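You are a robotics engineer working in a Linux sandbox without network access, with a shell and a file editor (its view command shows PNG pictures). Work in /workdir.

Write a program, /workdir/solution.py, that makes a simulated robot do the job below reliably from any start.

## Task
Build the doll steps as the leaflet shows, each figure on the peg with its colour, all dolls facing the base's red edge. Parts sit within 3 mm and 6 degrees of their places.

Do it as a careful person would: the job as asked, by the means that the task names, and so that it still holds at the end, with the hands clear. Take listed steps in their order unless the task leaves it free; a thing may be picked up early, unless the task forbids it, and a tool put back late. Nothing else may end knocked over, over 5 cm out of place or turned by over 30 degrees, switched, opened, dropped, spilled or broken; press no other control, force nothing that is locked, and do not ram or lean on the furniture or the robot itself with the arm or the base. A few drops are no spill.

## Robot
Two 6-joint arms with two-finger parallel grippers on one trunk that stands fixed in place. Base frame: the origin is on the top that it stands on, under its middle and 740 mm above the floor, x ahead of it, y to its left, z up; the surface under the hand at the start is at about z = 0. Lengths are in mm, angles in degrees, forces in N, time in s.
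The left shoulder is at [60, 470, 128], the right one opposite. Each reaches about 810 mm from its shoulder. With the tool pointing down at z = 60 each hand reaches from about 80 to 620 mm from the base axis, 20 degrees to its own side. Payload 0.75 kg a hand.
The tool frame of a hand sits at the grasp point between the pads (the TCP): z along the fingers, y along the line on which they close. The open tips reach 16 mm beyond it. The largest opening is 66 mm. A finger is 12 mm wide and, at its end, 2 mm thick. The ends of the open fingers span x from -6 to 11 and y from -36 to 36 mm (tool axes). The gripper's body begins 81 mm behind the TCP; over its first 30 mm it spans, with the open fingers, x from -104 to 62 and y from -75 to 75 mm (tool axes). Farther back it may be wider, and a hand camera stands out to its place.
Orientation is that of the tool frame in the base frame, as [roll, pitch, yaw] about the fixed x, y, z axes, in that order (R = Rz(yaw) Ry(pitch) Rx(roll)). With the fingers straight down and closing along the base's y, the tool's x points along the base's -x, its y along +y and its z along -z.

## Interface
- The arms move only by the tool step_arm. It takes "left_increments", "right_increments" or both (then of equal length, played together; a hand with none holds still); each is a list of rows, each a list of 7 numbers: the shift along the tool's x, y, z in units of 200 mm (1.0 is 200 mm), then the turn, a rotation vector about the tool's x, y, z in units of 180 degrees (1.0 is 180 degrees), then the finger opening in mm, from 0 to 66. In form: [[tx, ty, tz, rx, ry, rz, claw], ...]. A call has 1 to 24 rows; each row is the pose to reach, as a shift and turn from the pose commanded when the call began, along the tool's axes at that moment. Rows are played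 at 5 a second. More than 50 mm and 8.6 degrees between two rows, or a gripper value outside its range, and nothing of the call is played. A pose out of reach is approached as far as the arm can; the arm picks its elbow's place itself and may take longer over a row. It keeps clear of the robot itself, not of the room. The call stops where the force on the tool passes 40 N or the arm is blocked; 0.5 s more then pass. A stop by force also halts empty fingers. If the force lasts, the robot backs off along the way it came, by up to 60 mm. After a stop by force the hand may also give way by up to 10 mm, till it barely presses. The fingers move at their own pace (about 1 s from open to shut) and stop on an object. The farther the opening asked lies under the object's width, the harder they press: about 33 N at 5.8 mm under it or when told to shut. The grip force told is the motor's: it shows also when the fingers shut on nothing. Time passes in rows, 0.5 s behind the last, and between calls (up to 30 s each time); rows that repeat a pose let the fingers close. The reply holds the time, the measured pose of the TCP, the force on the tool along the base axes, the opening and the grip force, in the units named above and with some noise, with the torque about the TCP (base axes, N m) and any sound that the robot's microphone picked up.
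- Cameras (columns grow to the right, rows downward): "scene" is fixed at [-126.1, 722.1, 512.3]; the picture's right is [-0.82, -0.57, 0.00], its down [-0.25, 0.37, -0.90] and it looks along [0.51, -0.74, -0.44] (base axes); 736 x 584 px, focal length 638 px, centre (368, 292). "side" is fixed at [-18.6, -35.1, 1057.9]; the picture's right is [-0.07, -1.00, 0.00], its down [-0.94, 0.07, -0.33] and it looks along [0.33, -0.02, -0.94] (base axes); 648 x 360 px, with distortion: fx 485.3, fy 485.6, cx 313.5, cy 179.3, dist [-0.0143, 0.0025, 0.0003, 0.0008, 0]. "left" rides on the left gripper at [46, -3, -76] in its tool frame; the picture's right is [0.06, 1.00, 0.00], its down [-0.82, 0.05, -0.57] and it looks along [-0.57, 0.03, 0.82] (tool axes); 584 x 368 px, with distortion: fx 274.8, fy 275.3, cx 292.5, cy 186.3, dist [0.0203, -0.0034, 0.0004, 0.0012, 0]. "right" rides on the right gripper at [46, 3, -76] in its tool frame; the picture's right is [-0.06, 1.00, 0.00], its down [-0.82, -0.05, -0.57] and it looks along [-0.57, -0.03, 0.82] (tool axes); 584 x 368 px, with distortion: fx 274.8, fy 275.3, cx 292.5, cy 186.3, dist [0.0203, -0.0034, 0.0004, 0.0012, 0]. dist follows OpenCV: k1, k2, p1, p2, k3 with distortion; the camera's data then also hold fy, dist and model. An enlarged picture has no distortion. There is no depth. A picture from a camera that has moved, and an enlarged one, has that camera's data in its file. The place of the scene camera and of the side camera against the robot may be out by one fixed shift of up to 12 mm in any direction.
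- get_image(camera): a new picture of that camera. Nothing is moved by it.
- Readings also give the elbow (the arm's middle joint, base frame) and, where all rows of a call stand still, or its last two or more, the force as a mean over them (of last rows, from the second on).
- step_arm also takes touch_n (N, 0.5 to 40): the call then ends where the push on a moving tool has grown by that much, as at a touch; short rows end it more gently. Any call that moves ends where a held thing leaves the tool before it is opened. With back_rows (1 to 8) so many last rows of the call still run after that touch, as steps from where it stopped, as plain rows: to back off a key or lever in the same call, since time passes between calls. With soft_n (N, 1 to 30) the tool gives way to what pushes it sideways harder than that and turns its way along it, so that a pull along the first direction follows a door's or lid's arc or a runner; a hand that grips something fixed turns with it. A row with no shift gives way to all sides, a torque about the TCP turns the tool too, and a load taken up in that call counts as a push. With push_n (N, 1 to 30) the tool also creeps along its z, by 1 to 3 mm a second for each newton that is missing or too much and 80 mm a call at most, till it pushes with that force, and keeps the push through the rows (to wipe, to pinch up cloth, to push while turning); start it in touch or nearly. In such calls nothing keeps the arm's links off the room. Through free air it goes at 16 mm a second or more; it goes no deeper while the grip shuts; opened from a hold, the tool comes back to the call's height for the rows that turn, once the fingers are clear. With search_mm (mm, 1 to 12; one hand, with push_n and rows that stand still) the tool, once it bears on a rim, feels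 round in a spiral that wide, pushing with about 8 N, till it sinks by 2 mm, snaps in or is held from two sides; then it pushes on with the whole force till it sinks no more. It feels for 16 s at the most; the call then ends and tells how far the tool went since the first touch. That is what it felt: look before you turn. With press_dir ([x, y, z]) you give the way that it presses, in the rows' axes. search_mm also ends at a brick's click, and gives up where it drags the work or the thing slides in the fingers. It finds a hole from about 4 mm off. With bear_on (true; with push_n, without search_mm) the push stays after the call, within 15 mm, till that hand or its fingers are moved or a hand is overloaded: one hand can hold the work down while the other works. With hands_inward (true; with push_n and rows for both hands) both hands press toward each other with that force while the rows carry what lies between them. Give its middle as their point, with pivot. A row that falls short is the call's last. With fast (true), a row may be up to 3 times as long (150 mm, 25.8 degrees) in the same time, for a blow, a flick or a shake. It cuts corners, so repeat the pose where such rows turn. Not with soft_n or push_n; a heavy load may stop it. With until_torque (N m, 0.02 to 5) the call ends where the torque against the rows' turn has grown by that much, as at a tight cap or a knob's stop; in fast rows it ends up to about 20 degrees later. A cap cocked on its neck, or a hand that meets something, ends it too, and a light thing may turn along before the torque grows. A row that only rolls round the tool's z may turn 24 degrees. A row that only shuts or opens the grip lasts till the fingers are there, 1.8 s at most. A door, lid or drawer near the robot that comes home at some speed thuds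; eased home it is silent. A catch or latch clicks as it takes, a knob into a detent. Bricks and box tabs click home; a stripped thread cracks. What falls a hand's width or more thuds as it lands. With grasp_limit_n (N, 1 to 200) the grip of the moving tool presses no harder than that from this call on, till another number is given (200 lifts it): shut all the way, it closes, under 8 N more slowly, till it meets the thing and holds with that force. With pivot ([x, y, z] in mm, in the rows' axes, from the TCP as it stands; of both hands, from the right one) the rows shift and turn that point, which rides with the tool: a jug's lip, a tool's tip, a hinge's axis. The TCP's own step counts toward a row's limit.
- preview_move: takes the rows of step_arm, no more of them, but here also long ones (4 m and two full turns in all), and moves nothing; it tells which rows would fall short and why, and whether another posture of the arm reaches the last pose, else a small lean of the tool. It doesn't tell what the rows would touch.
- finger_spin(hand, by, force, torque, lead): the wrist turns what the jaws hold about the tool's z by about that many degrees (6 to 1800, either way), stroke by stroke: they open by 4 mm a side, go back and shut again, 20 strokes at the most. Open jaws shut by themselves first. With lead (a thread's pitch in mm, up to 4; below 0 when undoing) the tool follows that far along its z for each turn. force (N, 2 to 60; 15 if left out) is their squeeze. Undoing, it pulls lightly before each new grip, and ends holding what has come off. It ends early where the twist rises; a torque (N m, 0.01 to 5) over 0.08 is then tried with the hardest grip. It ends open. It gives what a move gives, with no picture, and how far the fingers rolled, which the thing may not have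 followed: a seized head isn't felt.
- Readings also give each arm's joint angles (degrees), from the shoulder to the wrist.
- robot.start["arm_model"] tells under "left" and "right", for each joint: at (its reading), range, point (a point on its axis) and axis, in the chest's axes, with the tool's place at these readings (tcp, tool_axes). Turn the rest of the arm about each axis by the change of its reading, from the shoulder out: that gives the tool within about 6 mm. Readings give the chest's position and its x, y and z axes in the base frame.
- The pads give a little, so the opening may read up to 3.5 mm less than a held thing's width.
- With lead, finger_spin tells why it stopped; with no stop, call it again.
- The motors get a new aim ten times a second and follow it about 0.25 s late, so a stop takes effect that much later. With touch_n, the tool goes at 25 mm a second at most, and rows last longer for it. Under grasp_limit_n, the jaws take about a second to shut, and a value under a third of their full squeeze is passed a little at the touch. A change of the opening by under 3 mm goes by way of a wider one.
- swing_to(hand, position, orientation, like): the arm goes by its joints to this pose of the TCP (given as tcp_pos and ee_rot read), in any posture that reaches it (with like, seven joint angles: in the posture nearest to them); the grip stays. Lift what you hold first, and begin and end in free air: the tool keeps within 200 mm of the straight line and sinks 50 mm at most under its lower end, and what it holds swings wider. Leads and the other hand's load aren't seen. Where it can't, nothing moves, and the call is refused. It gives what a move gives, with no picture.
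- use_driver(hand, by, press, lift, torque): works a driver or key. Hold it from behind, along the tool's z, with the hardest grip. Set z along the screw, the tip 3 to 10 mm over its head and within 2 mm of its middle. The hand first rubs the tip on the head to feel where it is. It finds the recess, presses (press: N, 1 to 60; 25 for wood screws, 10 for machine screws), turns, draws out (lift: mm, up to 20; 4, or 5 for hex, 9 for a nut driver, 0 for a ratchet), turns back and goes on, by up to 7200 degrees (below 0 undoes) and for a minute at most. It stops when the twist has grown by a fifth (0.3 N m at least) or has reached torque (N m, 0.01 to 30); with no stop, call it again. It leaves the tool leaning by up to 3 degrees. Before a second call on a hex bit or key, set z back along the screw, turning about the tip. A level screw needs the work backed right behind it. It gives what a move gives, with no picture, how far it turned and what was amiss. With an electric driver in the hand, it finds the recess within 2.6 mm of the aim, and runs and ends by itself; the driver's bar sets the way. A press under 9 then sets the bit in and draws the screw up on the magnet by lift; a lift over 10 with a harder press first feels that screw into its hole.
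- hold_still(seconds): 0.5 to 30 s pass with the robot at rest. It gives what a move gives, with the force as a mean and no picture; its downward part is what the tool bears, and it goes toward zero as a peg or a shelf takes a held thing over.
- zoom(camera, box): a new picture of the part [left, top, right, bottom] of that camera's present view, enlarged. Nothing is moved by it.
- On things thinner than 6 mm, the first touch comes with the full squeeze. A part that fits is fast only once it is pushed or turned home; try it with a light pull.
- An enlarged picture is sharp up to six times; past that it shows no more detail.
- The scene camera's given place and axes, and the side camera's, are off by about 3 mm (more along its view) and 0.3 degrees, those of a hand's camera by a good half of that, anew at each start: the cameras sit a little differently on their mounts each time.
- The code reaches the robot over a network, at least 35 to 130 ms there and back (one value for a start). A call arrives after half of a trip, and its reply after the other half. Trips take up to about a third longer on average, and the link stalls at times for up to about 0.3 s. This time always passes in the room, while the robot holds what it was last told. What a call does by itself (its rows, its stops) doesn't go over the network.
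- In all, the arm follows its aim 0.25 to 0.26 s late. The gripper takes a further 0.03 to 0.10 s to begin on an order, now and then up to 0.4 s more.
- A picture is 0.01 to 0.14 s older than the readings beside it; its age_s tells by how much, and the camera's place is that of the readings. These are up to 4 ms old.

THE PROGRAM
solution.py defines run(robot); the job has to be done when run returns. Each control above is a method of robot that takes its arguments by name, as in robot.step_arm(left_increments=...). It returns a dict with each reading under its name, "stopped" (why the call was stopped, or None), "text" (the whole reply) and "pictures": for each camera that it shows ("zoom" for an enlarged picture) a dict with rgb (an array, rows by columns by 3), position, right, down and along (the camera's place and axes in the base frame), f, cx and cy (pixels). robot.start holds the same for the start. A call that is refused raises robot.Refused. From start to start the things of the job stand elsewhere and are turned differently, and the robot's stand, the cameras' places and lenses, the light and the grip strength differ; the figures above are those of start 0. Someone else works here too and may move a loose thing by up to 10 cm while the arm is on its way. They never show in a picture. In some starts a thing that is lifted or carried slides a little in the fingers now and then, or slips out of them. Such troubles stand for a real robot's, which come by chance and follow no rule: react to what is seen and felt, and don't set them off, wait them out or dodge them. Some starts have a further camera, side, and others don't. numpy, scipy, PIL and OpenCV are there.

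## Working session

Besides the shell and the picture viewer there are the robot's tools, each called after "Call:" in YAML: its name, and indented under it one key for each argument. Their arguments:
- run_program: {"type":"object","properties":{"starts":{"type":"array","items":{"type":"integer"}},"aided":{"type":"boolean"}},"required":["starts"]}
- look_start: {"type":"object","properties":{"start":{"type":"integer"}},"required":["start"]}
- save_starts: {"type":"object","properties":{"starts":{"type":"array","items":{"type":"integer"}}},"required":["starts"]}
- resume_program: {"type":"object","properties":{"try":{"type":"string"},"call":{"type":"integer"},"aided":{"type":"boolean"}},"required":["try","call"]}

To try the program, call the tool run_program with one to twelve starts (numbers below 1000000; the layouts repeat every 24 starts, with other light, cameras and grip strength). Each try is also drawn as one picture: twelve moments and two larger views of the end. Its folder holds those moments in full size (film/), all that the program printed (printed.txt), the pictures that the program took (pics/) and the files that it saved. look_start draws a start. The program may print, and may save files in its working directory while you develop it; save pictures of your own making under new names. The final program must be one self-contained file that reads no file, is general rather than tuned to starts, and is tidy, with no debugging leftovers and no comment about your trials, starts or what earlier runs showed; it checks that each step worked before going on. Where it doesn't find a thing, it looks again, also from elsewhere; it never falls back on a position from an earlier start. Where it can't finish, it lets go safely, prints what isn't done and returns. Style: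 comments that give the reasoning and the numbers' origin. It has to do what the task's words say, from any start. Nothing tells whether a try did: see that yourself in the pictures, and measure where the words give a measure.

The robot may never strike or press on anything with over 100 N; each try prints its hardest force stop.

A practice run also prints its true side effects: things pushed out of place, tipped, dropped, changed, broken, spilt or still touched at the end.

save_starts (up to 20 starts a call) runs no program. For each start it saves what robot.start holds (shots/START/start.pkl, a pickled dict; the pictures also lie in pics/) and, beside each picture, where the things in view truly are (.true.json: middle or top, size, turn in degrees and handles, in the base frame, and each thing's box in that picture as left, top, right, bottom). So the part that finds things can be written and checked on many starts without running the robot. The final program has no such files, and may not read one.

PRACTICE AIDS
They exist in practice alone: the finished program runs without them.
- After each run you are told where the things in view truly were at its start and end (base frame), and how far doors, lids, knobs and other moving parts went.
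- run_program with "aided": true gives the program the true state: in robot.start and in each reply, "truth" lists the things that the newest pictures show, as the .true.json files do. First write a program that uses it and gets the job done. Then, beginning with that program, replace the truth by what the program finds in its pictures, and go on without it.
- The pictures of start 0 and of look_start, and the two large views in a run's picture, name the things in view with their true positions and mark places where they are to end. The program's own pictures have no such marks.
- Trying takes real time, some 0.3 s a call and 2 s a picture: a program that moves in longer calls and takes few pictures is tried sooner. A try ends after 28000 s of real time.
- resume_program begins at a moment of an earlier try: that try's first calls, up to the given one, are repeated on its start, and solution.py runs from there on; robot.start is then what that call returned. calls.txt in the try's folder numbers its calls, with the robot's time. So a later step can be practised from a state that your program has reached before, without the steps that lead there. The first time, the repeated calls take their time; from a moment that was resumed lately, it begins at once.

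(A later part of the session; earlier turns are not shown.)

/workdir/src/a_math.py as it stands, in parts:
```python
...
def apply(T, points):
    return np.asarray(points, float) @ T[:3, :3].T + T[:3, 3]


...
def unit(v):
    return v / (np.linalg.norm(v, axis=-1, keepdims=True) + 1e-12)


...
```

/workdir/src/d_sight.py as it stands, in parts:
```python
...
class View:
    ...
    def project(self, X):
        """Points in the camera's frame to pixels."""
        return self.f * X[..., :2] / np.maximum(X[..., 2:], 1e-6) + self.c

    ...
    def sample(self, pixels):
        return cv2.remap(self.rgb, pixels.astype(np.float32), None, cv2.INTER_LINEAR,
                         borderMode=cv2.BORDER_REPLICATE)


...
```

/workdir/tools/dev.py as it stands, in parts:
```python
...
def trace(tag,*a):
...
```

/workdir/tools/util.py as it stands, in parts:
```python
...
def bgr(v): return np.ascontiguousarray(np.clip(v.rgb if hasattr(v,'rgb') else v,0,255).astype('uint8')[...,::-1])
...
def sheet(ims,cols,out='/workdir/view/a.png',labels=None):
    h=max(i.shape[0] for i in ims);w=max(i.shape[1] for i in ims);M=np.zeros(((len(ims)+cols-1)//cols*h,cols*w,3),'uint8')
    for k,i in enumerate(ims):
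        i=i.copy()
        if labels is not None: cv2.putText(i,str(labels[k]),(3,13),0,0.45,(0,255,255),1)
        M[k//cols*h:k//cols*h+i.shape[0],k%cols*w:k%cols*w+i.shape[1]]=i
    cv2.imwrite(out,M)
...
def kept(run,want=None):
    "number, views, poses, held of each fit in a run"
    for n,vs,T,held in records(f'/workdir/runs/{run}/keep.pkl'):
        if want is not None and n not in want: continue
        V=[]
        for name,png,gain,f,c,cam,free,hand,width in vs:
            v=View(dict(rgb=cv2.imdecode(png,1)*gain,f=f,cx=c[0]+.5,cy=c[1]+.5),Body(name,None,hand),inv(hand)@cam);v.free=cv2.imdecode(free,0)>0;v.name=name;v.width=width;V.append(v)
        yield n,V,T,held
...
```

```bash
cd /workdir; cat tools/ex1.py tools/dev.py tools/replay.py tools/tf.py tools/util.py tools/show.py tools/dry.py tools/fakerobot.py
```

```text
import os;os.environ["OMP_NUM_THREADS"]=os.environ["OPENBLAS_NUM_THREADS"]="1"
import dev
from util import *
from i_hands import *
VL=[(250,310,300,15,-15),(370,130,270,-45,0),(260,50,300,30,-15),(310,460,300,-120,-15)]
VR=[(310,-120,270,60,0),(170,-190,270,0,-15),(400,-420,300,60,-15),(330,-100,230,100,20)]
def setup(robot):
    n=startno();W=Hands(robot);dev.W[0]=W;tray,B=true_bodies(n);W.tray.local=tray.T;W.things=[W.tray];P={}
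    for k,b in B.items():
        kind=[w for w in('base','side','tread','arch','doll','pot') if w in k][0]
        p=Part(k,kind,b.shape);p.local,p.parent,p.truth=b.local,W.tray,getattr(b,'truth',None);P[k]=p;W.things.append(p)
        if hasattr(b,'truth') and b.truth['tilt']: p.local=inv(tray.T)@shift(*b.truth['centre'][:2],-20)
    W.things.append(Body('leaflet',leaflet_shape(),shift(-185,205,0)@pose(rot_x(-29*DEG)),W.tray))
    for a in W.arms: a.sync()
    return W,P
def balance(W,v):
    px=np.random.rand(3000,2)*v.size;px=px[v.usable(px)];c=v.camera
    p=cast(W.things,c[:3,3],v.rays(px)@c[:3,:3].T)[1]
    W.eyes.gain[v.arm]*=(110/np.median(v.sample(px[p==FELT][None])[0],0)).astype('float32')
def park(W,a): W.park(a)
def survey(W):
    park(W,W.right)
    for a,V in((W.left,VL),(W.right,VR)):
        for k,p in enumerate(V):
            W.travel(a,down(p[:3],*p[3:]));v=W.eyes.snap(a);W.measure([v])
            if k<2: balance(W,v)
        if a is W.left: park(W,a)
def turn(W,base,goal):
    a=W.right
    for _ in range(4):
        A=base.T;d=wrap(yaw_of(goal)-yaw_of(A));TRACE('base',A[:3,3],yaw_of(A)/DEG)
        if abs(d)<5*DEG and np.linalg.norm((A-goal)[:2,3])<9: return
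        n=int(max(abs(d)/(5*DEG),np.linalg.norm((A-goal)[:2,3])/12))+1
        path=[flat(*(A[:3,3]+(goal-A)[:3,3]*min(1,3*k/n)),yaw_of(A)+d*k/n) for k in range(n+1)];best=(0,)
        for k,y,h,t in product((-1,1),(-60,-30,0,30,60),(-90,90),(25,10)):
            G=down((k*122.5,y,29),h,t);m=0
            if W.reach(a,[A@G,A@G@shift(0,0,-55)],15,[base])<5: continue
            while m<=n and W.reach(a,[path[max(m-1,0)]@G,path[m]@G,path[m]@G@shift(0,0,-55)],15,[base])>5: m+=1
            best=max(best,(m+t/100-abs(y)/1000,m,G,(k,y,h,t)),key=lambda b:b[0])
        _,m,G,w=best;TRACE('stroke',m,n,w)
        W.pick(a,base,G,15,11)
        for k in range(1,m,4):
            seg=path[k:min(k+4,m)];L=inv(base.T)@a.hand.T;z=shift(0,0,0)
            W.line(a,*[T@L for T in seg],step=20);W.measure([W.eyes.snap(a)],{base:None});TRACE('drag',base.T[:3,3],yaw_of(base.T)/DEG,yaw_of(seg[-1])/DEG,a.force)
        W.release(a,W.tray,15);base.put(flat(*base.T[:2,3],18,yaw_of(base.T)),W.tray)
        W.face(a,base.corners()[1::2],(260,320),(0,15));W.measure([W.eyes.snap(a)],{base:base.level_doubt(4,3)})
def put(W,a,part,G,op,wd,seat,depth,marks,watch,parent,op2,tol):
  for k in range(2):
    try:
        W.pick(a,part,G,op,wd)
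        W.line(a,shift(0,0,12)@a.hand.T,shift(0,0,35)@a.hand.T,step=6)
        W.measure([W.eyes.snap(a)],{part:part.doubt(a.hand.T,(2,1,2),(3,3,1))});TRACE('inhand',six(part.local@G)/spread(1,1))
        W.travel(a,shift(*seat()[:3,1]*(-8 if part.kind=='tread' else 0))@shift(0,0,depth+25)@seat()@inv(part.local))
        pts=apply(seat(),marks);pts=np.vstack([pts+[0,0,depth],pts+[0,0,depth+10]])
        try: W.face(W.other(a),pts,(170,210,260),(20,35,50),watch,[part])
        except NoWay as e: TRACE('nowatch',e)
        ok=W.insert(a,part,seat,depth,marks,tol);TRACE('INSERT',part.name,ok)
        W.release(a,parent,op2);part.put(seat(),parent)
        W.measure([W.eyes.snap(a),W.eyes.snap(W.other(a))],{part:part.doubt(part.T,2,2)});TRACE('final',six(inv(seat())@part.T)/spread(1,1));part.seated=True
        return
    except Trouble as e:
        TRACE('TROUBLE',part.name,e);W.measure([W.eyes.snap(a)])
        if a.held: a.held=None;part.put(home,W.tray) if 0 else None
        a.play([a.aim],op);W.line(a,a.hand.T@shift(0,0,-60));part.put(part.home,W.tray)
        W.measure([W.eyes.snap(a)],{part:part.level_doubt(8,0 if part.figure else 4)})
def run(robot):
    W,P=setup(robot);survey(W);L,R=W.arms;base=P['base'];K=W.tray.T
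    turn(W,base,flat(K[0,3]-15,K[1,3]-np.clip(K[1,3],-12,12),18,-30*DEG))
    for p in P.values(): p.home=p.T
    S=sorted([P['side1'],P['side2']],key=lambda s:-s.T[1,3])
    for s,k in zip(S,(-1,1)):
        put(W,R,s,down((0,15,55),90,22),24,9,lambda:base.T@shift(k*112,0,11),9,np.array([(0,-81,0),(0,81,0)]),lambda h,t:0,base,22,.5)
        park(W,L)
    park(W,R)
    for i,nm in enumerate(TREADS):
        put(W,L,P[nm],down((0,0,11),0,20)@pose(rot_x((5 if i==0 else 0)*DEG*SGN)),66,52,lambda:between(S[0].T,S[1].T,.5)@shift(0,STEP_YS[i],STEP_TOPS[i]),12,np.array([(x,-6,0) for x in(-112,112)]),lambda h,t:abs(h-60)/40,base,62,.7)
        park(W,R)
    put(W,L,P['arch'],down((0,0,94),0,25),26,8,lambda:P['red tread'].T@shift(0,16.5,8),7,np.array([(x,0,-7) for x in(-112,112)]),lambda h,t:abs(h-60)/40,base,26,.7)
    park(W,L)
    for nm in list(TREADS)[::-1]:
      for c,x in list(TREADS[nm][1].items())[::-1]:
        d=P['toy water pot'] if c==GREY else P[[k for k in PN if PN[k]==c][0]+' doll'];seat=lambda:P[nm].T@shift(x,-6,8)
        if d.T[2,3]<-5: continue
        op,wd,h=(46,33,20) if c==GREY else (38,19.3,50)
        for az,tl,off in product((0,15,-15,30,-30),(25,32,18),(0,30,-30,60,-60)):
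            G=down((0,0,h),90+az,tl)
            d.local=d.local@flat(0,0,0,np.arctan2(*(d.T[:3,3]-R.shoulder)[1::-1])-np.pi/2+(off-az)*DEG-yaw_of(d.T))
            if W.reach(R,[d.T@G,d.T@G@shift(0,0,-55),shift(0,0,45)@d.T@G],op,[d])>3 and W.reach(R,[seat()@G,seat()@G@shift(0,0,-55),shift(0,0,35)@seat()@G],op-8,[d])>3: break
        else: TRACE('skip',d.name);continue
        TRACE('doll',d.name,az,tl,off,'yawoff',wrap(d.truth['yaw']*DEG-yaw_of(d.T))/DEG);d.home=d.T
        put(W,R,d,G,op,wd,seat,8,np.zeros((1,3)),lambda h,t:abs(h+30)/60,base,op-8,.6)
    park(W,R);park(W,L)
SGN=np.sign(-(down((0,0,0),0,20)@pose(rot_x(.1))@shift(0,0,-90))[1,3])
"development hooks: trace log and annotated pictures"
from util import *
import builtins
T0=time.time();N=[0];W=[None];KEEP=[]
def fmt(a):
    if isinstance(a,np.ndarray): return np.array2string(a,precision=2,suppress_small=True,max_line_width=200)
    if isinstance(a,float): return '%.2f'%a
    return str(a)
def trace(tag,*a):
    if tag=='play':
        with open('plays.pkl','ab') as f: pickle.dump((a[0].name,np.array(a[1]),a[0].q,a[0].force,a[0].way,a[0].held is not None),f)
        return
    if tag=='fit':
        views,r=a;N[0]+=1;os.makedirs('fits',exist_ok=True)
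        ims=[overlay(v,list(r.seen),1,3,[b for b in W[0].things if b not in r.seen]) for v in views]
        cv2.imwrite('fits/%04d.jpg'%N[0],np.vstack(ims),[1,90])
        with open('keep.pkl','ab') as f: pickle.dump((N[0],[(v.arm.name,cv2.imencode('.png',np.clip(v.rgb/v.gain,0,255).round().astype('uint8'))[1],v.gain,v.f,v.c,v.camera,cv2.imencode('.png',v.free.astype('uint8'))[1],v.hand.T,v.arm.width) for v in views],{b.name:b.T for b in W[0].things},[x.held.name for x in W[0].arms if x.held]),f)
        a=['#%d'%N[0],''.join(v.arm.name[0] for v in views),'%.2f'%r.found]+['%s:%d/%.2f'%(b.name.replace(' ','_'),r.seen[b],r.support[b]) for b in r.seen if r.seen[b]>5]
    with open('trace.txt','a') as f: f.write('%4d %s %s\n'%(time.time()-T0,tag,' '.join(fmt(x) for x in a)))
from util import *
STARTS=(24,26,29,31,32,37,38,45)
class Fake:
    def __init__(s,start): s.start=start
def load(n,tray=None):
    log=pickle.load(open(f'/workdir/runs/011_start{n}/log.pkl','rb'))
    rb=Fake(pickle.load(open(f'/workdir/runs/011_start{n}/start.pkl','rb')))
    L,R=Arm(rb,'left'),Arm(rb,'right')
    return log,L,R,Eyes(rb,[L,R],tray)
def getview(E,s):
    L,R=E.arms;a,o=(L,R) if s['hand']=='left' else (R,L)
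    a.q=s['q'];a.width=s['width'];a.rest=np.eye(4);o.rest=np.eye(4);o.q=o.joints(s['other']);o.width=66
    a.hand.local=a.tool(a.q);o.hand.local=o.tool(o.q)
    return E.view(a,s['p'],a.width)
def calibrated(n):
    tray,B=true_bodies(n);log,L,R,E=load(n,tray);V=[]
    kit=[b for b in B.values() if not hasattr(b,'truth')]
    for s in log[:12]:
        v=getview(E,s);t=time.time()
        f=E.locate([v],{b:b.level_doubt(1,.5) for b in kit},[tray]+kit,[tray]+kit)
        v.hand=Body('was',None,inv(tray.T)@v.hand.T,tray);v.found=f.found;v.t=time.time()-t;V.append(v)
    for v in V:
        v.hand.put(E.predict(v,E.state),tray)
        f=E.locate([v],{},[tray]+kit,[tray]+kit,learn=False);v.found2=f.found
    return tray,B,V,E,log
if __name__=='__main__':
    for n in STARTS:
        tray,B,V,E,log=calibrated(n)
        print(n,np.array([v.found for v in V]),np.array([v.found2 for v in V]),'%.2f'%np.mean([v.t for v in V]),tray.T[:2,3],yaw_of(tray.T)/DEG)
        if n==32: sheet([overlay(v,[tray]+[b for b in B.values() if not getattr(b,'truth',{}).get('tilt')],1,mask=True) for v in V],3,labels=range(12))
from replay import *
RESTS=dict(doll=[(0,0,0,0),(95,0,12,0)],base=[(0,0,0,0)])
def calib(n):
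    tray,B=true_bodies(n);log,L,R,E=load(n,tray);V=[]
    kit=[b for k,b in B.items() if not hasattr(b,'truth') and k!='base']
    for s in log[:12]:
        v=getview(E,s);v.raw=v.rgb/v.gain
        for _ in range(2):
            f=E.locate([v],{b:b.level_doubt(1,.5) for b in kit},[tray]+kit,[tray]+kit,learn=_==1)
            if _==0 and not hasattr(v.arm,'bal'):
                px=np.random.rand(3000,2)*v.size;px=px[v.usable(px)];c=v.camera;p=cast([tray]+kit,c[:3,3],v.rays(px)@c[:3,:3].T)[1]
                g=(110/np.median(v.sample(px[p==FELT][None])[0],0)).astype('float32');E.gain[v.arm]*=g;v.rgb*=g;v.arm.bal=1
        v.hand=Body('was',None,inv(tray.T)@v.hand.T,tray);V.append(v)
    for v in V:
        v.hand.put(E.predict(v,E.state),tray);E.locate([v],{},[tray]+kit,[tray]+kit,learn=False)
    return tray,B,V,kit,E
if __name__=='__main__':
  for n in map(int,sys.argv[1:]):
    tray,B,V,kit,E=calib(n);print(n,*E.gain.values())
    scene=[Body('room',room_shape(),np.eye(4)),tray]+kit+[Body('leaflet',leaflet_shape(),shift(-185,212,0)@pose(rot_x(-33*DEG)),tray)]
    t=time.time();EV=[Evidence(v,scene) for v in V];G=Ground(scene);t1=time.time()-t;found=[]
    for k in ['base']+[k for k in B if hasattr(B[k],'truth')]:
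        b=B[k];t=time.time();T,s,sh=best_pose(b.shape,RESTS['base' if k=='base' else 'doll'],EV,G);t=time.time()-t
        K=true_bodies(n)[0].T;c=apply(K@inv(tray.T)@T,b.shape.centre);tr=getattr(b,'truth',None)
        true=np.array(tr['centre']) if tr else apply(K@b.local,b.shape.centre)
        # best rival: the same search with the true one explained away
        rv=Body(k,b.shape,T);E2=[]
        for e in EV:
            import copy;e=copy.copy(e);e.view=copy.copy(e.view);P=apply(inv(e.camera)@T,list(product(*zip(b.shape.lo-4,b.shape.hi+4))))
            if P[:,2].min()>5: e.view.hide(P)
            E2.append(e)
        _,s2,sh2=best_pose(b.shape,RESTS['base' if k=='base' else 'doll'],E2,G)
        print('  %-14s %.1fs score %.2f shown %.2f mean %.2f | rival %.2f %.2f | err'%(k,t,s,sh,s/(sh+1e-9),s2,s2/(sh2+1e-9)),c-true,'tilt %.0f/%s'%(np.arccos(T[2,2])/DEG,tr and tr['tilt']),'' if tr else wrap(yaw_of(inv(b.T)@T))/DEG)
        found.append(rv)
        if k=='base': scene.append(rv);EV=[Evidence(v,scene) for v in V];G=Ground(scene)
    print('  evidence %.1fs'%t1)
    sheet([overlay(v,found,1,3,scene) for v in V],3,labels=range(12))
import sys,pickle,json,glob,time,os;sys.path[:0]=['/workdir/src','/workdir/tools']
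from f_find import *
np.set_printoptions(precision=2,suppress=True,linewidth=220)
def bgr(v): return np.ascontiguousarray(np.clip(v.rgb if hasattr(v,'rgb') else v,0,255).astype('uint8')[...,::-1])
def overlay(view,bodies,sc=2,spacing=3,others=(),mask=False):
    I=bgr(view)
    if mask: I[~view.free]=I[~view.free]//2+np.uint8([60,0,60])
    I=cv2.resize(I,None,fx=sc,fy=sc,interpolation=cv2.INTER_CUBIC)
    for b in bodies:
        if not in_sight(view,b): continue
        px=visible_edges(view,b,list(bodies)+list(others),spacing)[1]
        for u in px: cv2.circle(I,tuple(np.rint(((u+.5)*sc-.5)*4).astype(int)),int(1.5*sc),(255,255,0),-1,cv2.LINE_AA,2)
    return I
def sheet(ims,cols,out='/workdir/view/a.png',labels=None):
    h=max(i.shape[0] for i in ims);w=max(i.shape[1] for i in ims);M=np.zeros(((len(ims)+cols-1)//cols*h,cols*w,3),'uint8')
    for k,i in enumerate(ims):
        i=i.copy()
        if labels is not None: cv2.putText(i,str(labels[k]),(3,13),0,0.45,(0,255,255),1)
        M[k//cols*h:k//cols*h+i.shape[0],k%cols*w:k%cols*w+i.shape[1]]=i
    cv2.imwrite(out,M)
def truth_of(n):
    T={}
    for f in glob.glob(f'/workdir/shots/{n%24}/pics/*.true.json'):
        for t in json.load(open(f))['things']: T[t['name'],tuple(t['centre'])]=t
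    return list(T.values())
def startno(): return int(os.getcwd().split('start')[-1].split('_')[0])
PN=dict(red=RED,green=GREEN,yellow=YELLOW,orange=ORANGE,white=WHITE,pink=PINK,blue=BLUE,purple=PURPLE,black=BLACK)
def true_bodies(n):
    "tray and dict of bodies from the saved truth (development only)"
    B={};k=0
    for t in truth_of(n):
        x,y,z=t['centre'];T=flat(x,y,t['foot_top_z'][0],t['yaw']*DEG);nm=t['name']
        if nm=='grooved base': B['base']=Body('base',base_shape(),T)
        elif nm=='stepped side': k+=1;B['side%d'%k]=Body('side%d'%k,side_shape(),T)
        elif nm in TREADS: B[nm]=Body(nm,tread_shape(*TREADS[nm]),T)
        elif 'doll' in nm or 'pot' in nm:
            sh=pot_shape() if 'pot' in nm else doll_shape(PN[nm.split()[0]])
            B[nm]=Body(nm,sh,T);B[nm].truth=t
    a=B['green tread'].T[:2,3];b=(B['side1'].T[:2,3]+B['side2'].T[:2,3])/2
    yaw=np.arctan2(*(b-a)[::-1])-np.arctan2(92-66,212.5+295);K=flat(*a,0,yaw)@shift(295,-66,0)
    tray=Body('tray',tray_shape(),K)
    B['arch']=Body('arch',arch_shape(),K@shift(-295,145.3,29))
    for b in B.values(): b.put(b.T,tray)
    return tray,B
def records(f):
    with open(f,'rb') as h:
        while True:
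            try: yield pickle.load(h)
            except EOFError: return
def kept(run,want=None):
    "number, views, poses, held of each fit in a run"
    for n,vs,T,held in records(f'/workdir/runs/{run}/keep.pkl'):
        if want is not None and n not in want: continue
        V=[]
        for name,png,gain,f,c,cam,free,hand,width in vs:
            v=View(dict(rgb=cv2.imdecode(png,1)*gain,f=f,cx=c[0]+.5,cy=c[1]+.5),Body(name,None,hand),inv(hand)@cam);v.free=cv2.imdecode(free,0)>0;v.name=name;v.width=width;V.append(v)
        yield n,V,T,held
def shape_of(k):
    return (pot_shape() if 'pot' in k else doll_shape(PN[k.split()[0]]) if 'doll' in k else tread_shape(*TREADS[k]) if 'tread' in k else globals()[k.rstrip('12').split()[-1]+'_shape']())
"show.py cols scale run:n,n,n ..."
import sys;sys.path.insert(0,'/workdir/tools')
from util import *
ims=[];lab=[];sc=float(sys.argv[2])
for a in sys.argv[3:]:
    r,ns=a.split(':');r=r.replace('_','_start') if 'start' not in r else r
    for n in ns.split(','):
        I=cv2.imread(f'/workdir/runs/{r}/fits/{int(n):04d}.jpg')
        for k in range(0,len(I),372): ims.append(cv2.resize(I[k:k+372],None,fx=sc,fy=sc,interpolation=cv2.INTER_AREA));lab.append(r.replace('start','')+' #'+n)
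sheet(ims,int(sys.argv[1]),labels=lab)
import sys;sys.path.insert(0,'/workdir/tools')
import ex1
from ex1 import *
from fakerobot import Kin
import c_arm;c_arm.LAG[:]=c_arm.LAG[1].copy()
rb=Kin(startno());Hands.confirm=lambda *a:None
p=Hands.pick
def pick(s,a,part,g,o,w): rb.want=w;p(s,a,part,g,o,w)
Hands.pick=pick
try: run(rb)
finally: print(rb.rows,rb.calls)
"kinematic stand-in to catch plain errors offline"
from util import *
class Kin:
    def __init__(s,n):
        s.start=pickle.load(open(f'/workdir/shots/{n%24}/start.pkl','rb'));s.r=dict(s.start);s.r['stopped']=None;s.rows=0;s.calls=0
        s.A={h:Arm(s,h) for h in('left','right')}
    def put(s,h,T):
        s.cmd=getattr(s,'cmd',{});s.cmd[h]=T;a=s.A[h];T=a.links(a.joints(T)+SAG)[2]
        s.r[h+'_tcp_pos']=T[:3,3];s.r[h+'_ee_rot']=Rotation.from_matrix(T[:3,:3]).as_euler('xyz',degrees=True);return s.r
    def swing_to(s,hand,position,orientation): return s.put(hand,pose(Rotation.from_euler('xyz',orientation,degrees=True).as_matrix(),position))
    def step_arm(s,**k):
        (h,rows),=k.items();h=h.split('_')[0];s.rows+=len(rows);s.calls+=1
        s.r[h+'_grip_width']=rows[-1][6] or s.want
        return s.put(h,s.cmd[h]@small(np.array(rows[-1][:6])*np.repeat([200,np.pi],3)))
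    def zoom(s,camera,box): return dict(pictures=dict(zoom=dict(rgb=np.full((372,584,3),100,'uint8'),f=280.,cx=293.,cy=188.)))
```

```bash
cd /workdir; python3 tools/truths2.py $(seq 0 23) | cut -c1-420; cat tools/truths2.py | head -30; ls runs; ls shots | head -50
```

```text
--- 0 True [-126.  722.  512.] [342.3, 81.8, 232.1] [293.0, -198.5, 299.5]
   black(130,-149,35|120) blue(248,-283,48|-171) green(157,-197,12|64 L98) greenT(411,298,35|-90) base(342,3,28|-90) orange(509,26,48|-141) pink(465,-418,48|-117) purple(319,-422,48|-26) red(187,-462,35|-176) side(432,-238,78|-90) side(433,-183,78|-90) pot(124,-231,13|-96 L104) white(148,-77,30|142) yellow(185,59,30|30)
--- 1 True [-928. 1022.  874.] [342.9, 81.5, 232.0] [307.2, -172.7, 294.1]
   black(305,-212,53|-144) blue(339,-310,48|48) green(251,-526,30|-127) greenT(392,282,35|-88) base(335,-14,28|-88) orange(146,-168,12|97 L98) pink(344,-383,48|-107) purple(147,-289,30|-14) red(486,-133,53|145) side(432,-197,78|-88) side(433,-252,78|-88) pot(214,-467,30|15) white(210,-72,48|-55) yellow(458,79,48|-3)
--- 2 True [  237. -1083.   638.] [306.2, 175.8, 260.6] [284.6, -48.1, 259.9]
   black(507,-229,53|158) blue(503,34,48|147) green(402,-311,48|-141) greenT(413,358,35|-91) base(342,64,28|-91) orange(206,-244,48|-8) pink(146,-49,12|75 L98) purple(269,-132,48|72) red(162,-140,35|98) side(430,-177,78|-91) side(431,-122,78|-91) pot(152,-283,30|-89) white(467,-55,48|138) yellow(204,62,48|-64)
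--- 3 True [-221. 1124.  621.] [320.2, 148.1, 233.0] [332.6, -117.8, 231.8]
   black(553,-95,35|154) blue(431,-487,12|175 L98) green(154,-136,30|-54) greenT(400,303,35|-90) base(335,8,28|-90) orange(474,-28,48|52) pink(299,-246,48|9) purple(206,-49,48|8) red(494,-321,53|147) side(428,-232,78|-90) side(428,-177,78|-90) pot(161,-254,30|-39) white(433,-374,48|53) yellow(231,-236,48|-177)
--- 4 True [ 446. 1269.  453.] [325.0, 137.2, 232.9] [315.2, -160.3, 287.3]
   black(210,-411,35|-12) blue(492,-94,48|75) green(382,-323,48|146) greenT(395,343,35|-90) base(329,48,28|-90) orange(127,111,12|-89 L98) pink(539,-253,30|34) purple(169,-99,30|-85) red(477,32,53|-104) side(421,-192,78|-90) side(421,-137,78|-90) pot(145,-257,30|-15) white(133,35,12|-107 L98) yellow(147,-8,30|-164)
--- 5 True [ 384. -960.  367.] [345.4, 68.9, 232.8] [284.5, -209.9, 305.5]
   black(403,-417,53|-83) blue(227,-471,30|-23) green(156,-178,30|-171) greenT(395,293,35|-90) base(205,-23,28|175) orange(129,-291,30|96) pink(324,-474,30|125) purple(538,-90,30|92) red(493,-346,53|126) side(421,-242,78|-90) side(421,-187,78|-90) pot(423,-305,48|-90) white(507,-292,48|-63) yellow(139,-359,30|106)
--- 6 True [-48. 883. 453.] [332.6, 115.2, 233.1] [332.0, -118.7, 233.2]
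   black(547,-172,35|159) blue(425,-354,48|75) green(219,-333,48|93) greenT(395,293,35|-90) base(280,-5,28|88) orange(265,-385,48|-171) pink(246,-257,48|-146) purple(131,-99,30|17) red(544,-117,35|-123) side(421,-242,78|-90) side(421,-187,78|-90) pot(158,-219,30|-172) white(268,-448,30|151) yellow(130,2,30|180)
--- 7 True [143. 859. 372.] [330.8, 121.5, 232.0] [309.6, -169.0, 233.4]
   black(533,-290,35|-161) blue(356,-459,30|40) green(127,-139,30|171) greenT(395,293,35|-90) base(329,-2,28|-90) orange(160,-198,30|-44) pink(131,-316,30|-32) purple(467,-57,48|-171) red(263,-504,11|153 L98) side(421,-242,78|-90) side(421,-187,78|-90) pot(203,-451,30|-125) white(203,68,48|-68) yellow(389,-382,48|134)
--- 8 True [ 64. 867. 381.] [318.0, 152.8, 232.9] [344.1, -78.3, 231.8]
   black(150,-150,35|64) blue(280,-460,12|-162 L98) green(140,-26,12|-68 L98) greenT(395,322,35|-90) base(330,27,28|-90) orange(204,73,48|-83) pink(343,-323,48|124) purple(569,-11,12|78 L98) red(199,-340,53|-173) side(423,-213,78|-90) side(423,-158,78|-90) pot(426,-313,48|-79) white(159,-211,30|5) yellow(532,-88,30|70)
--- 9 True [-411.  997.  692.] [277.1, 78.2, 275.8] [315.2, -158.3, 233.8]
   black(218,43,53|76) blue(338,-412,48|-117) green(244,-415,48|-78) greenT(395,293,35|-90) base(415,-1,28|-103) orange(237,114,48|-155) pink(198,-476,30|36) purple(153,-305,30|-14) red(468,-341,53|-178) side(421,-242,78|-90) side(421,-187,78|-90) pot(202,-243,48|52) white(259,-479,30|-133) yellow(142,-125,12|129 L98)
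--- 10 True [ 102. -914.  381.] [323.4, 140.5, 233.9] [324.1, -140.3, 273.2]
   black(334,-288,53|-74) blue(279,-90,48|-77) green(405,-89,48|-96) greenT(385,334,35|-89) base(341,49,28|6) orange(562,-31,12|-107 L98) pink(236,-462,30|-159) purple(342,-106,48|149) red(551,-260,35|-75) side(419,-145,78|-89) side(420,-200,78|-89) pot(380,-387,48|-117) white(140,49,30|-105) yellow(439,-322,48|-140)
--- 11 True [ 172. -922.  344.] [307.4, 173.6, 263.3] [331.1, -121.0, 232.9]
   black(154,-281,35|-30) blue(430,-346,48|-67) green(489,-256,48|24) greenT(395,343,35|-90) base(329,48,28|-90) orange(207,32,48|-2) pink(295,-276,48|133) purple(147,29,30|78) red(241,-149,53|118) side(421,-192,78|-90) side(421,-137,78|-90) pot(308,-414,30|-60) white(171,-206,30|-95) yellow(551,-81,30|125)
--- 12 True [-188.  685.  522.] [338.8, 96.8, 232.9] [313.2, -162.1, 260.7]
   black(435,-56,53|162) blue(475,-138,48|132) green(353,-445,48|-12) greenT(383,278,35|-89) base(270,-20,28|90) orange(455,-386,48|105) pink(203,-444,48|121) purple(571,-346,12|88 L98) red(547,-107,35|-75) side(416,-256,78|-89) side(416,-201,78|-89) pot(527,-302,30|-88) white(304,-337,48|179) yellow(404,-111,48|149)
--- 13 True [-109. 1109.  437.] [288.7, 6.2, 235.6] [310.1, -280.6, 320.5]
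   black(148,-350,35|32) blue(329,-552,12|163 L98) green(219,-387,48|130) greenT(395,243,35|-90) base(347,-62,28|89) orange(366,-389,48|-158) pink(478,-413,48|-160) purple(278,-518,30|86) red(191,-138,53|24) side(421,-292,78|-90) side(421,-237,78|-90) pot(156,-78,30|-147) white(163,-281,30|13) yellow(546,-273,30|-64)
--- 14 True [382. 880. 405.] [331.5, 120.1, 232.4] [325.2, -136.5, 232.7]
   black(249,-269,53|125) blue(330,-453,30|-103) green(431,-418,48|-86) greenT(395,293,35|-90) base(329,-2,28|-90) orange(135,-317,30|-146) pink(530,-286,30|74) purple(153,-10,30|-69) red(553,-68,35|-140) side(421,-242,78|-90) side(421,-187,78|-90) pot(164,-88,30|29) white(145,-142,30|-10) yellow(233,-438,25|-172 L66)
--- 15 True [-440.  908.  652.] [284.8, 45.1, 274.9] [329.1, -256.6, 261.0]
   black(495,-385,53|51) blue(531,-110,30|83) green(462,-305,48|-60) greenT(395,293,35|-90) base(329,-2,28|-90) orange(471,-43,48|119) pink(272,-308,48|21) purple(371,-381,48|-36) red(196,-81,53|-121) side(421,-242,78|-90) side(421,-187,78|-90) pot(150,-140,30|-122) white(476,-115,48|-18) yellow(406,-485,12|-163 L98)
--- 16 True [576. 829. 368.] [344.0, 76.8, 231.7] [302.6, -182.2, 287.8]
   black(306,-430,53|-8) blue(366,-301,48|-136) green(131,-330,30|-38) greenT(416,274,35|-92) base(342,-19,28|-92) orange(166,64,30|174) pink(560,-331,12|-58 L98) purple(228,-177,48|105) red(226,-257,53|-160) side(428,-261,78|-92) side(429,-206,78|-92) pot(168,-355,13|147 L104) white(482,-77,48|156) yellow(162,-168,30|-4)
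--- 17 True [-284.  668.  473.] [323.3, 140.8, 256.2] [312.5, -166.1, 287.7]
   black(354,-299,53|-140) blue(360,-443,12|-171 L98) green(161,-190,30|116) greenT(399,336,35|-90) base(335,40,28|-90) orange(321,-413,30|136) pink(480,-322,48|-106) purple(472,-253,48|38) red(156,-439,51|106) side(428,-144,78|-90) side(429,-199,78|-90) pot(201,-15,48|136) white(162,47,30|137) yellow(513,54,48|10)
--- 18 True [186. 825. 516.] [339.6, 95.2, 233.0] [317.5, -153.4, 270.7]
   black(323,-312,53|4) blue(298,-180,48|1) green(151,-167,30|165) greenT(414,273,35|-90) base(320,-12,28|180) orange(283,-520,30|-130) pink(230,-266,48|13) purple(249,-206,48|20) red(314,-255,53|140) side(438,-262,78|-90) side(438,-207,78|-90) pot(363,-158,48|21) white(254,-326,48|-125) yellow(216,-468,12|-100 L98)
--- 19 True [ 391. -885.  374.] [337.3, 101.3, 232.8] [327.1, -130.9, 233.4]
   black(161,-150,35|-131) blue(473,-325,48|-40) green(301,-187,48|73) greenT(395,293,35|-90) base(257,20,28|-16) orange(383,-388,48|-127) pink(538,-255,30|23) purple(145,-325,30|85) red(156,-252,35|59) side(421,-242,78|-90) side(421,-187,78|-90) pot(410,-142,48|-178) white(217,-200,48|-148) yellow(298,-383,48|32)
--- 20 True [-280. 1138.  596.] [285.4, 40.1, 273.2] [338.0, -288.9, 234.6]
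   black(155,-364,35|-84) blue(374,-307,48|26) green(289,-360,48|98) greenT(398,286,35|-89) base(270,-6,28|168) orange(451,-130,48|59) pink(385,-434,48|126) purple(143,-286,30|-128) red(137,-424,50|-28) side(430,-249,78|-89) side(430,-194,78|-89) pot(222,-374,48|41) white(510,-100,48|-99) yellow(149,-240,12|-80 L99)
--- 21 True [-804. 1047.  861.] [347.2, 59.9, 232.7] [358.9, -212.2, 234.2]
   black(432,-278,53|40) blue(505,-20,48|9) green(200,-439,30|-102) greenT(403,302,35|-91) base(257,-27,28|-177) orange(127,-295,12|56 L98) pink(368,-416,48|-54) purple(425,-401,48|-175) red(561,-152,35|-153) side(417,-233,78|-91) side(418,-178,78|-91) pot(337,-326,48|1) white(168,-336,21|135 L75) yellow(300,-210,48|89)
--- 22 True [-573.  873.  696.] [328.7, 128.2, 256.4] [334.7, -111.2, 232.2]
   black(155,-179,35|107) blue(483,-291,48|-123) green(143,-370,30|138) greenT(402,308,35|-91) base(334,13,28|-91) orange(495,-372,48|19) pink(341,-438,30|-116) purple(174,-41,30|169) red(265,-368,53|-159) side(424,-228,78|-91) side(424,-173,78|-91) pot(119,-244,13|-82 L104) white(311,-292,48|-156) yellow(465,-130,48|48)
--- 23 True [ 372. -887.  546.] [269.0, 105.0, 287.9] [269.5, -103.1, 282.4]
   black(389,-282,53|53) blue(222,-308,48|62) green(225,-466,30|17) greenT(392,299,35|-89) base(255,33,28|-164) orange(283,-147,48|78) pink(131,-134,30|-151) purple(530,-90,30|114) red(462,-36,53|8) side(426,-180,78|-89) side(427,-235,78|-89) pot(443,-371,48|-159) white(575,-271,12|-103 L98) yellow(180,-360,30|104)
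import json,glob,sys,pickle
def load(s):
    T={}
    for f in glob.glob(f'shots/{s}/pics/*.true.json'):
        for t in json.load(open(f))['things']:
            T[(t['name'],tuple(t['centre']))]=t
    return T
if __name__=='__main__':
  for s in (sys.argv[1:] or range(24)):
    T=load(s)
    st=pickle.load(open(f'shots/{s}/start.pkl','rb'))
    print('---',s,'side' in st['pictures'],st['pictures']['scene']['position'].round(), st['left_tcp_pos'],st['right_tcp_pos'])
    o=[]
    for k in sorted(T):
        t=T[k]; n=t['name'].replace(' doll','').replace(' tread','T').replace('grooved ','').replace('stepped ','').replace('toy water ','')
        if n in('redT','yellowT'): continue
        o.append('%s(%d,%d,%d|%d%s)'%(n,*t['centre'],t['yaw'],' L%d'%t['tilt'] if t['tilt'] else ''))
    print('  ',' '.join(o))
003_start5
004_start18
005_start0
006_start14
006_start15
007_start4
007_start7
008_start7
009_start14
009_start7
010_start11
010_start16
010_start2
010_start20
010_start22
011_start24
011_start26
011_start29
011_start31
011_start32
011_start37
011_start38
011_start45
012_start22
012_start38
013_start0
013_start2
013_start4
014_start14
014_start22
014_start38
014_start46
0
1
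10
11
12
13
14
15
16
17
18
19
2
20
21
22
23
3
4
5
6
7
8
9
```

View /workdir/start0/pics/000_scene.png

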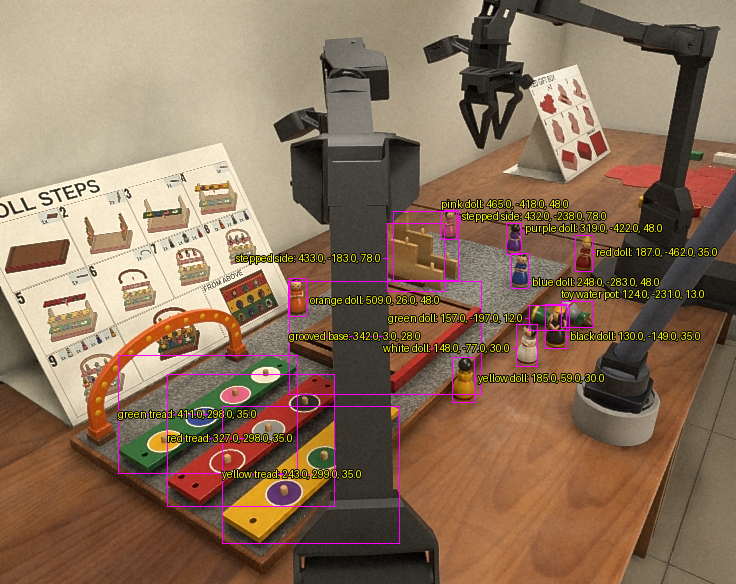

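```bash
cd /workdir; cat > tools/fa0.py <<'E'
from util import *
import re
def cases(run):
    "fit number -> (doll, yaw offset) from the trace"
    cur=None;out={}
    for l in open(f'/workdir/runs/{run}/trace.txt'):
        w=l.split()
        if len(w)>2 and w[1]=='doll': cur=(' '.join(w[2:4]),float(w[-1])) if 'pot' not in l else None
        if len(w)>2 and w[1]=='fit' and cur: out[int(w[2][1:])]=cur
    return out
if __name__=='__main__':
  ims=[];lab=[]
  for run in('014_start14','014_start22','014_start46'):
    C=cases(run);seen=set()
    for n,V,T,held in kept(run,C):
        nm,off=C[n]
        if held and nm not in seen:
            seen.add(nm);v=V[0];c=v.project(apply(inv(v.camera)@T[nm],[0,0,44]));x,y=c.astype(int)
            ims.append(cv2.resize(bgr(v)[y-55:y+55,x-50:x+50],None,fx=2,fy=2,interpolation=cv2.INTER_CUBIC));lab.append('%s %d'%(nm,off))
  sheet(ims,7,labels=lab)
E
cd tools && python3 fa0.py
```

```text
(no output)
```

View /workdir/view/a.png

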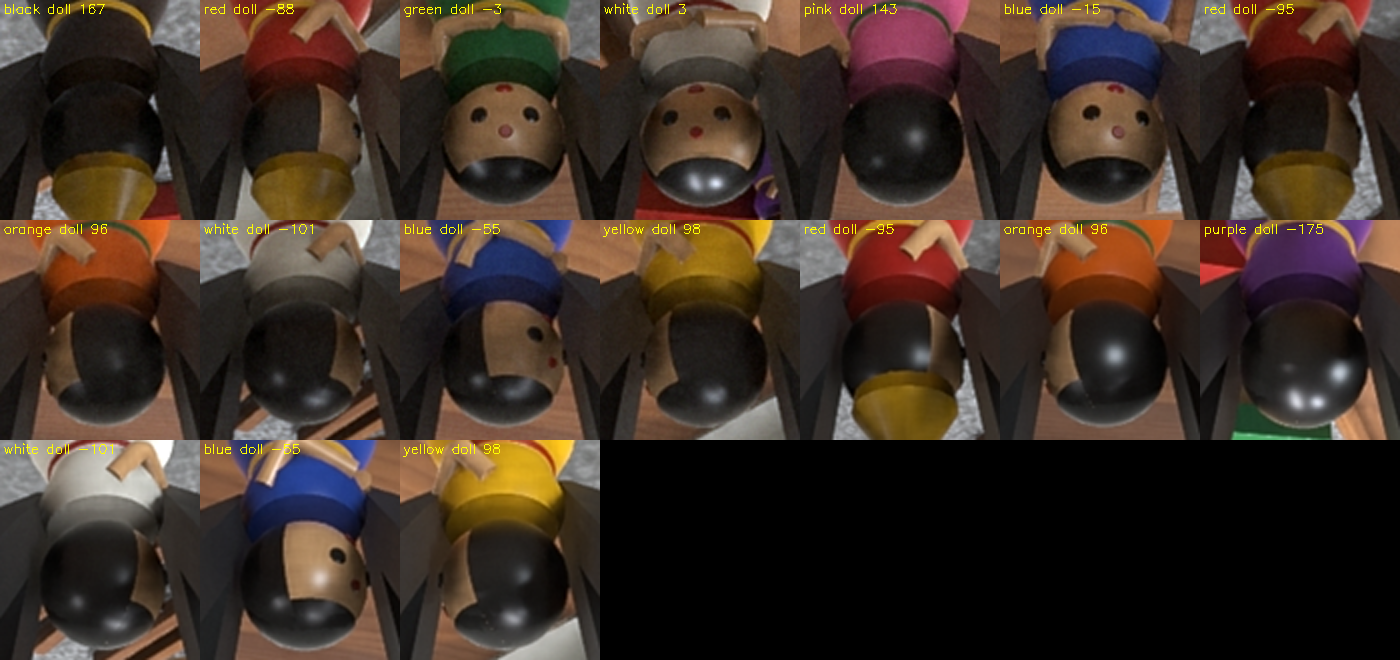

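```bash
cd /workdir; cat > tools/fa1.py <<'E'
from fa0 import *
az,z=np.meshgrid(np.arange(-180,180,1.)*DEG,np.arange(59.4,42,-.15))
def unwrap(v,T,off,R=9.6):
    r=np.sqrt(R**2-(z-50)**2);a=az+off*DEG;P=np.stack([r*np.sin(a),-r*np.cos(a),z],-1);M=inv(v.camera)@T
    X=apply(M,P);n=(P-[0,0,50])/R@M[:3,:3].T;c=-np.sum(n*unit(X),-1)
    return v.sample(v.project(X))*(c>.2)[...,None]
ims=[];lab=[]
for run in('014_start14','014_start22','014_start46'):
    C=cases(run);seen={}
    for n,V,T,held in kept(run,C):
        nm,off=C[n]
        if held and abs(off)<110 and seen.get(nm,0)<2:
            seen[nm]=seen.get(nm,0)+1
            if seen[nm]==1: continue
            I=bgr(unwrap(V[0],T[nm],off)*1.5)
            for a in(-68,-25,0,25,68): I[::4,180+a]=(255,255,0)
            for h in (46,51,54,56.7): I[int((59.4-h)/.15),::6]=(0,255,0)
            ims.append(cv2.resize(I[:,70:290],None,fx=2,fy=2));lab.append('%s %d'%(nm,off))
sheet(ims[:12],3,labels=lab)
E
cd tools && python3 fa1.py
```

```text
(no output)
```

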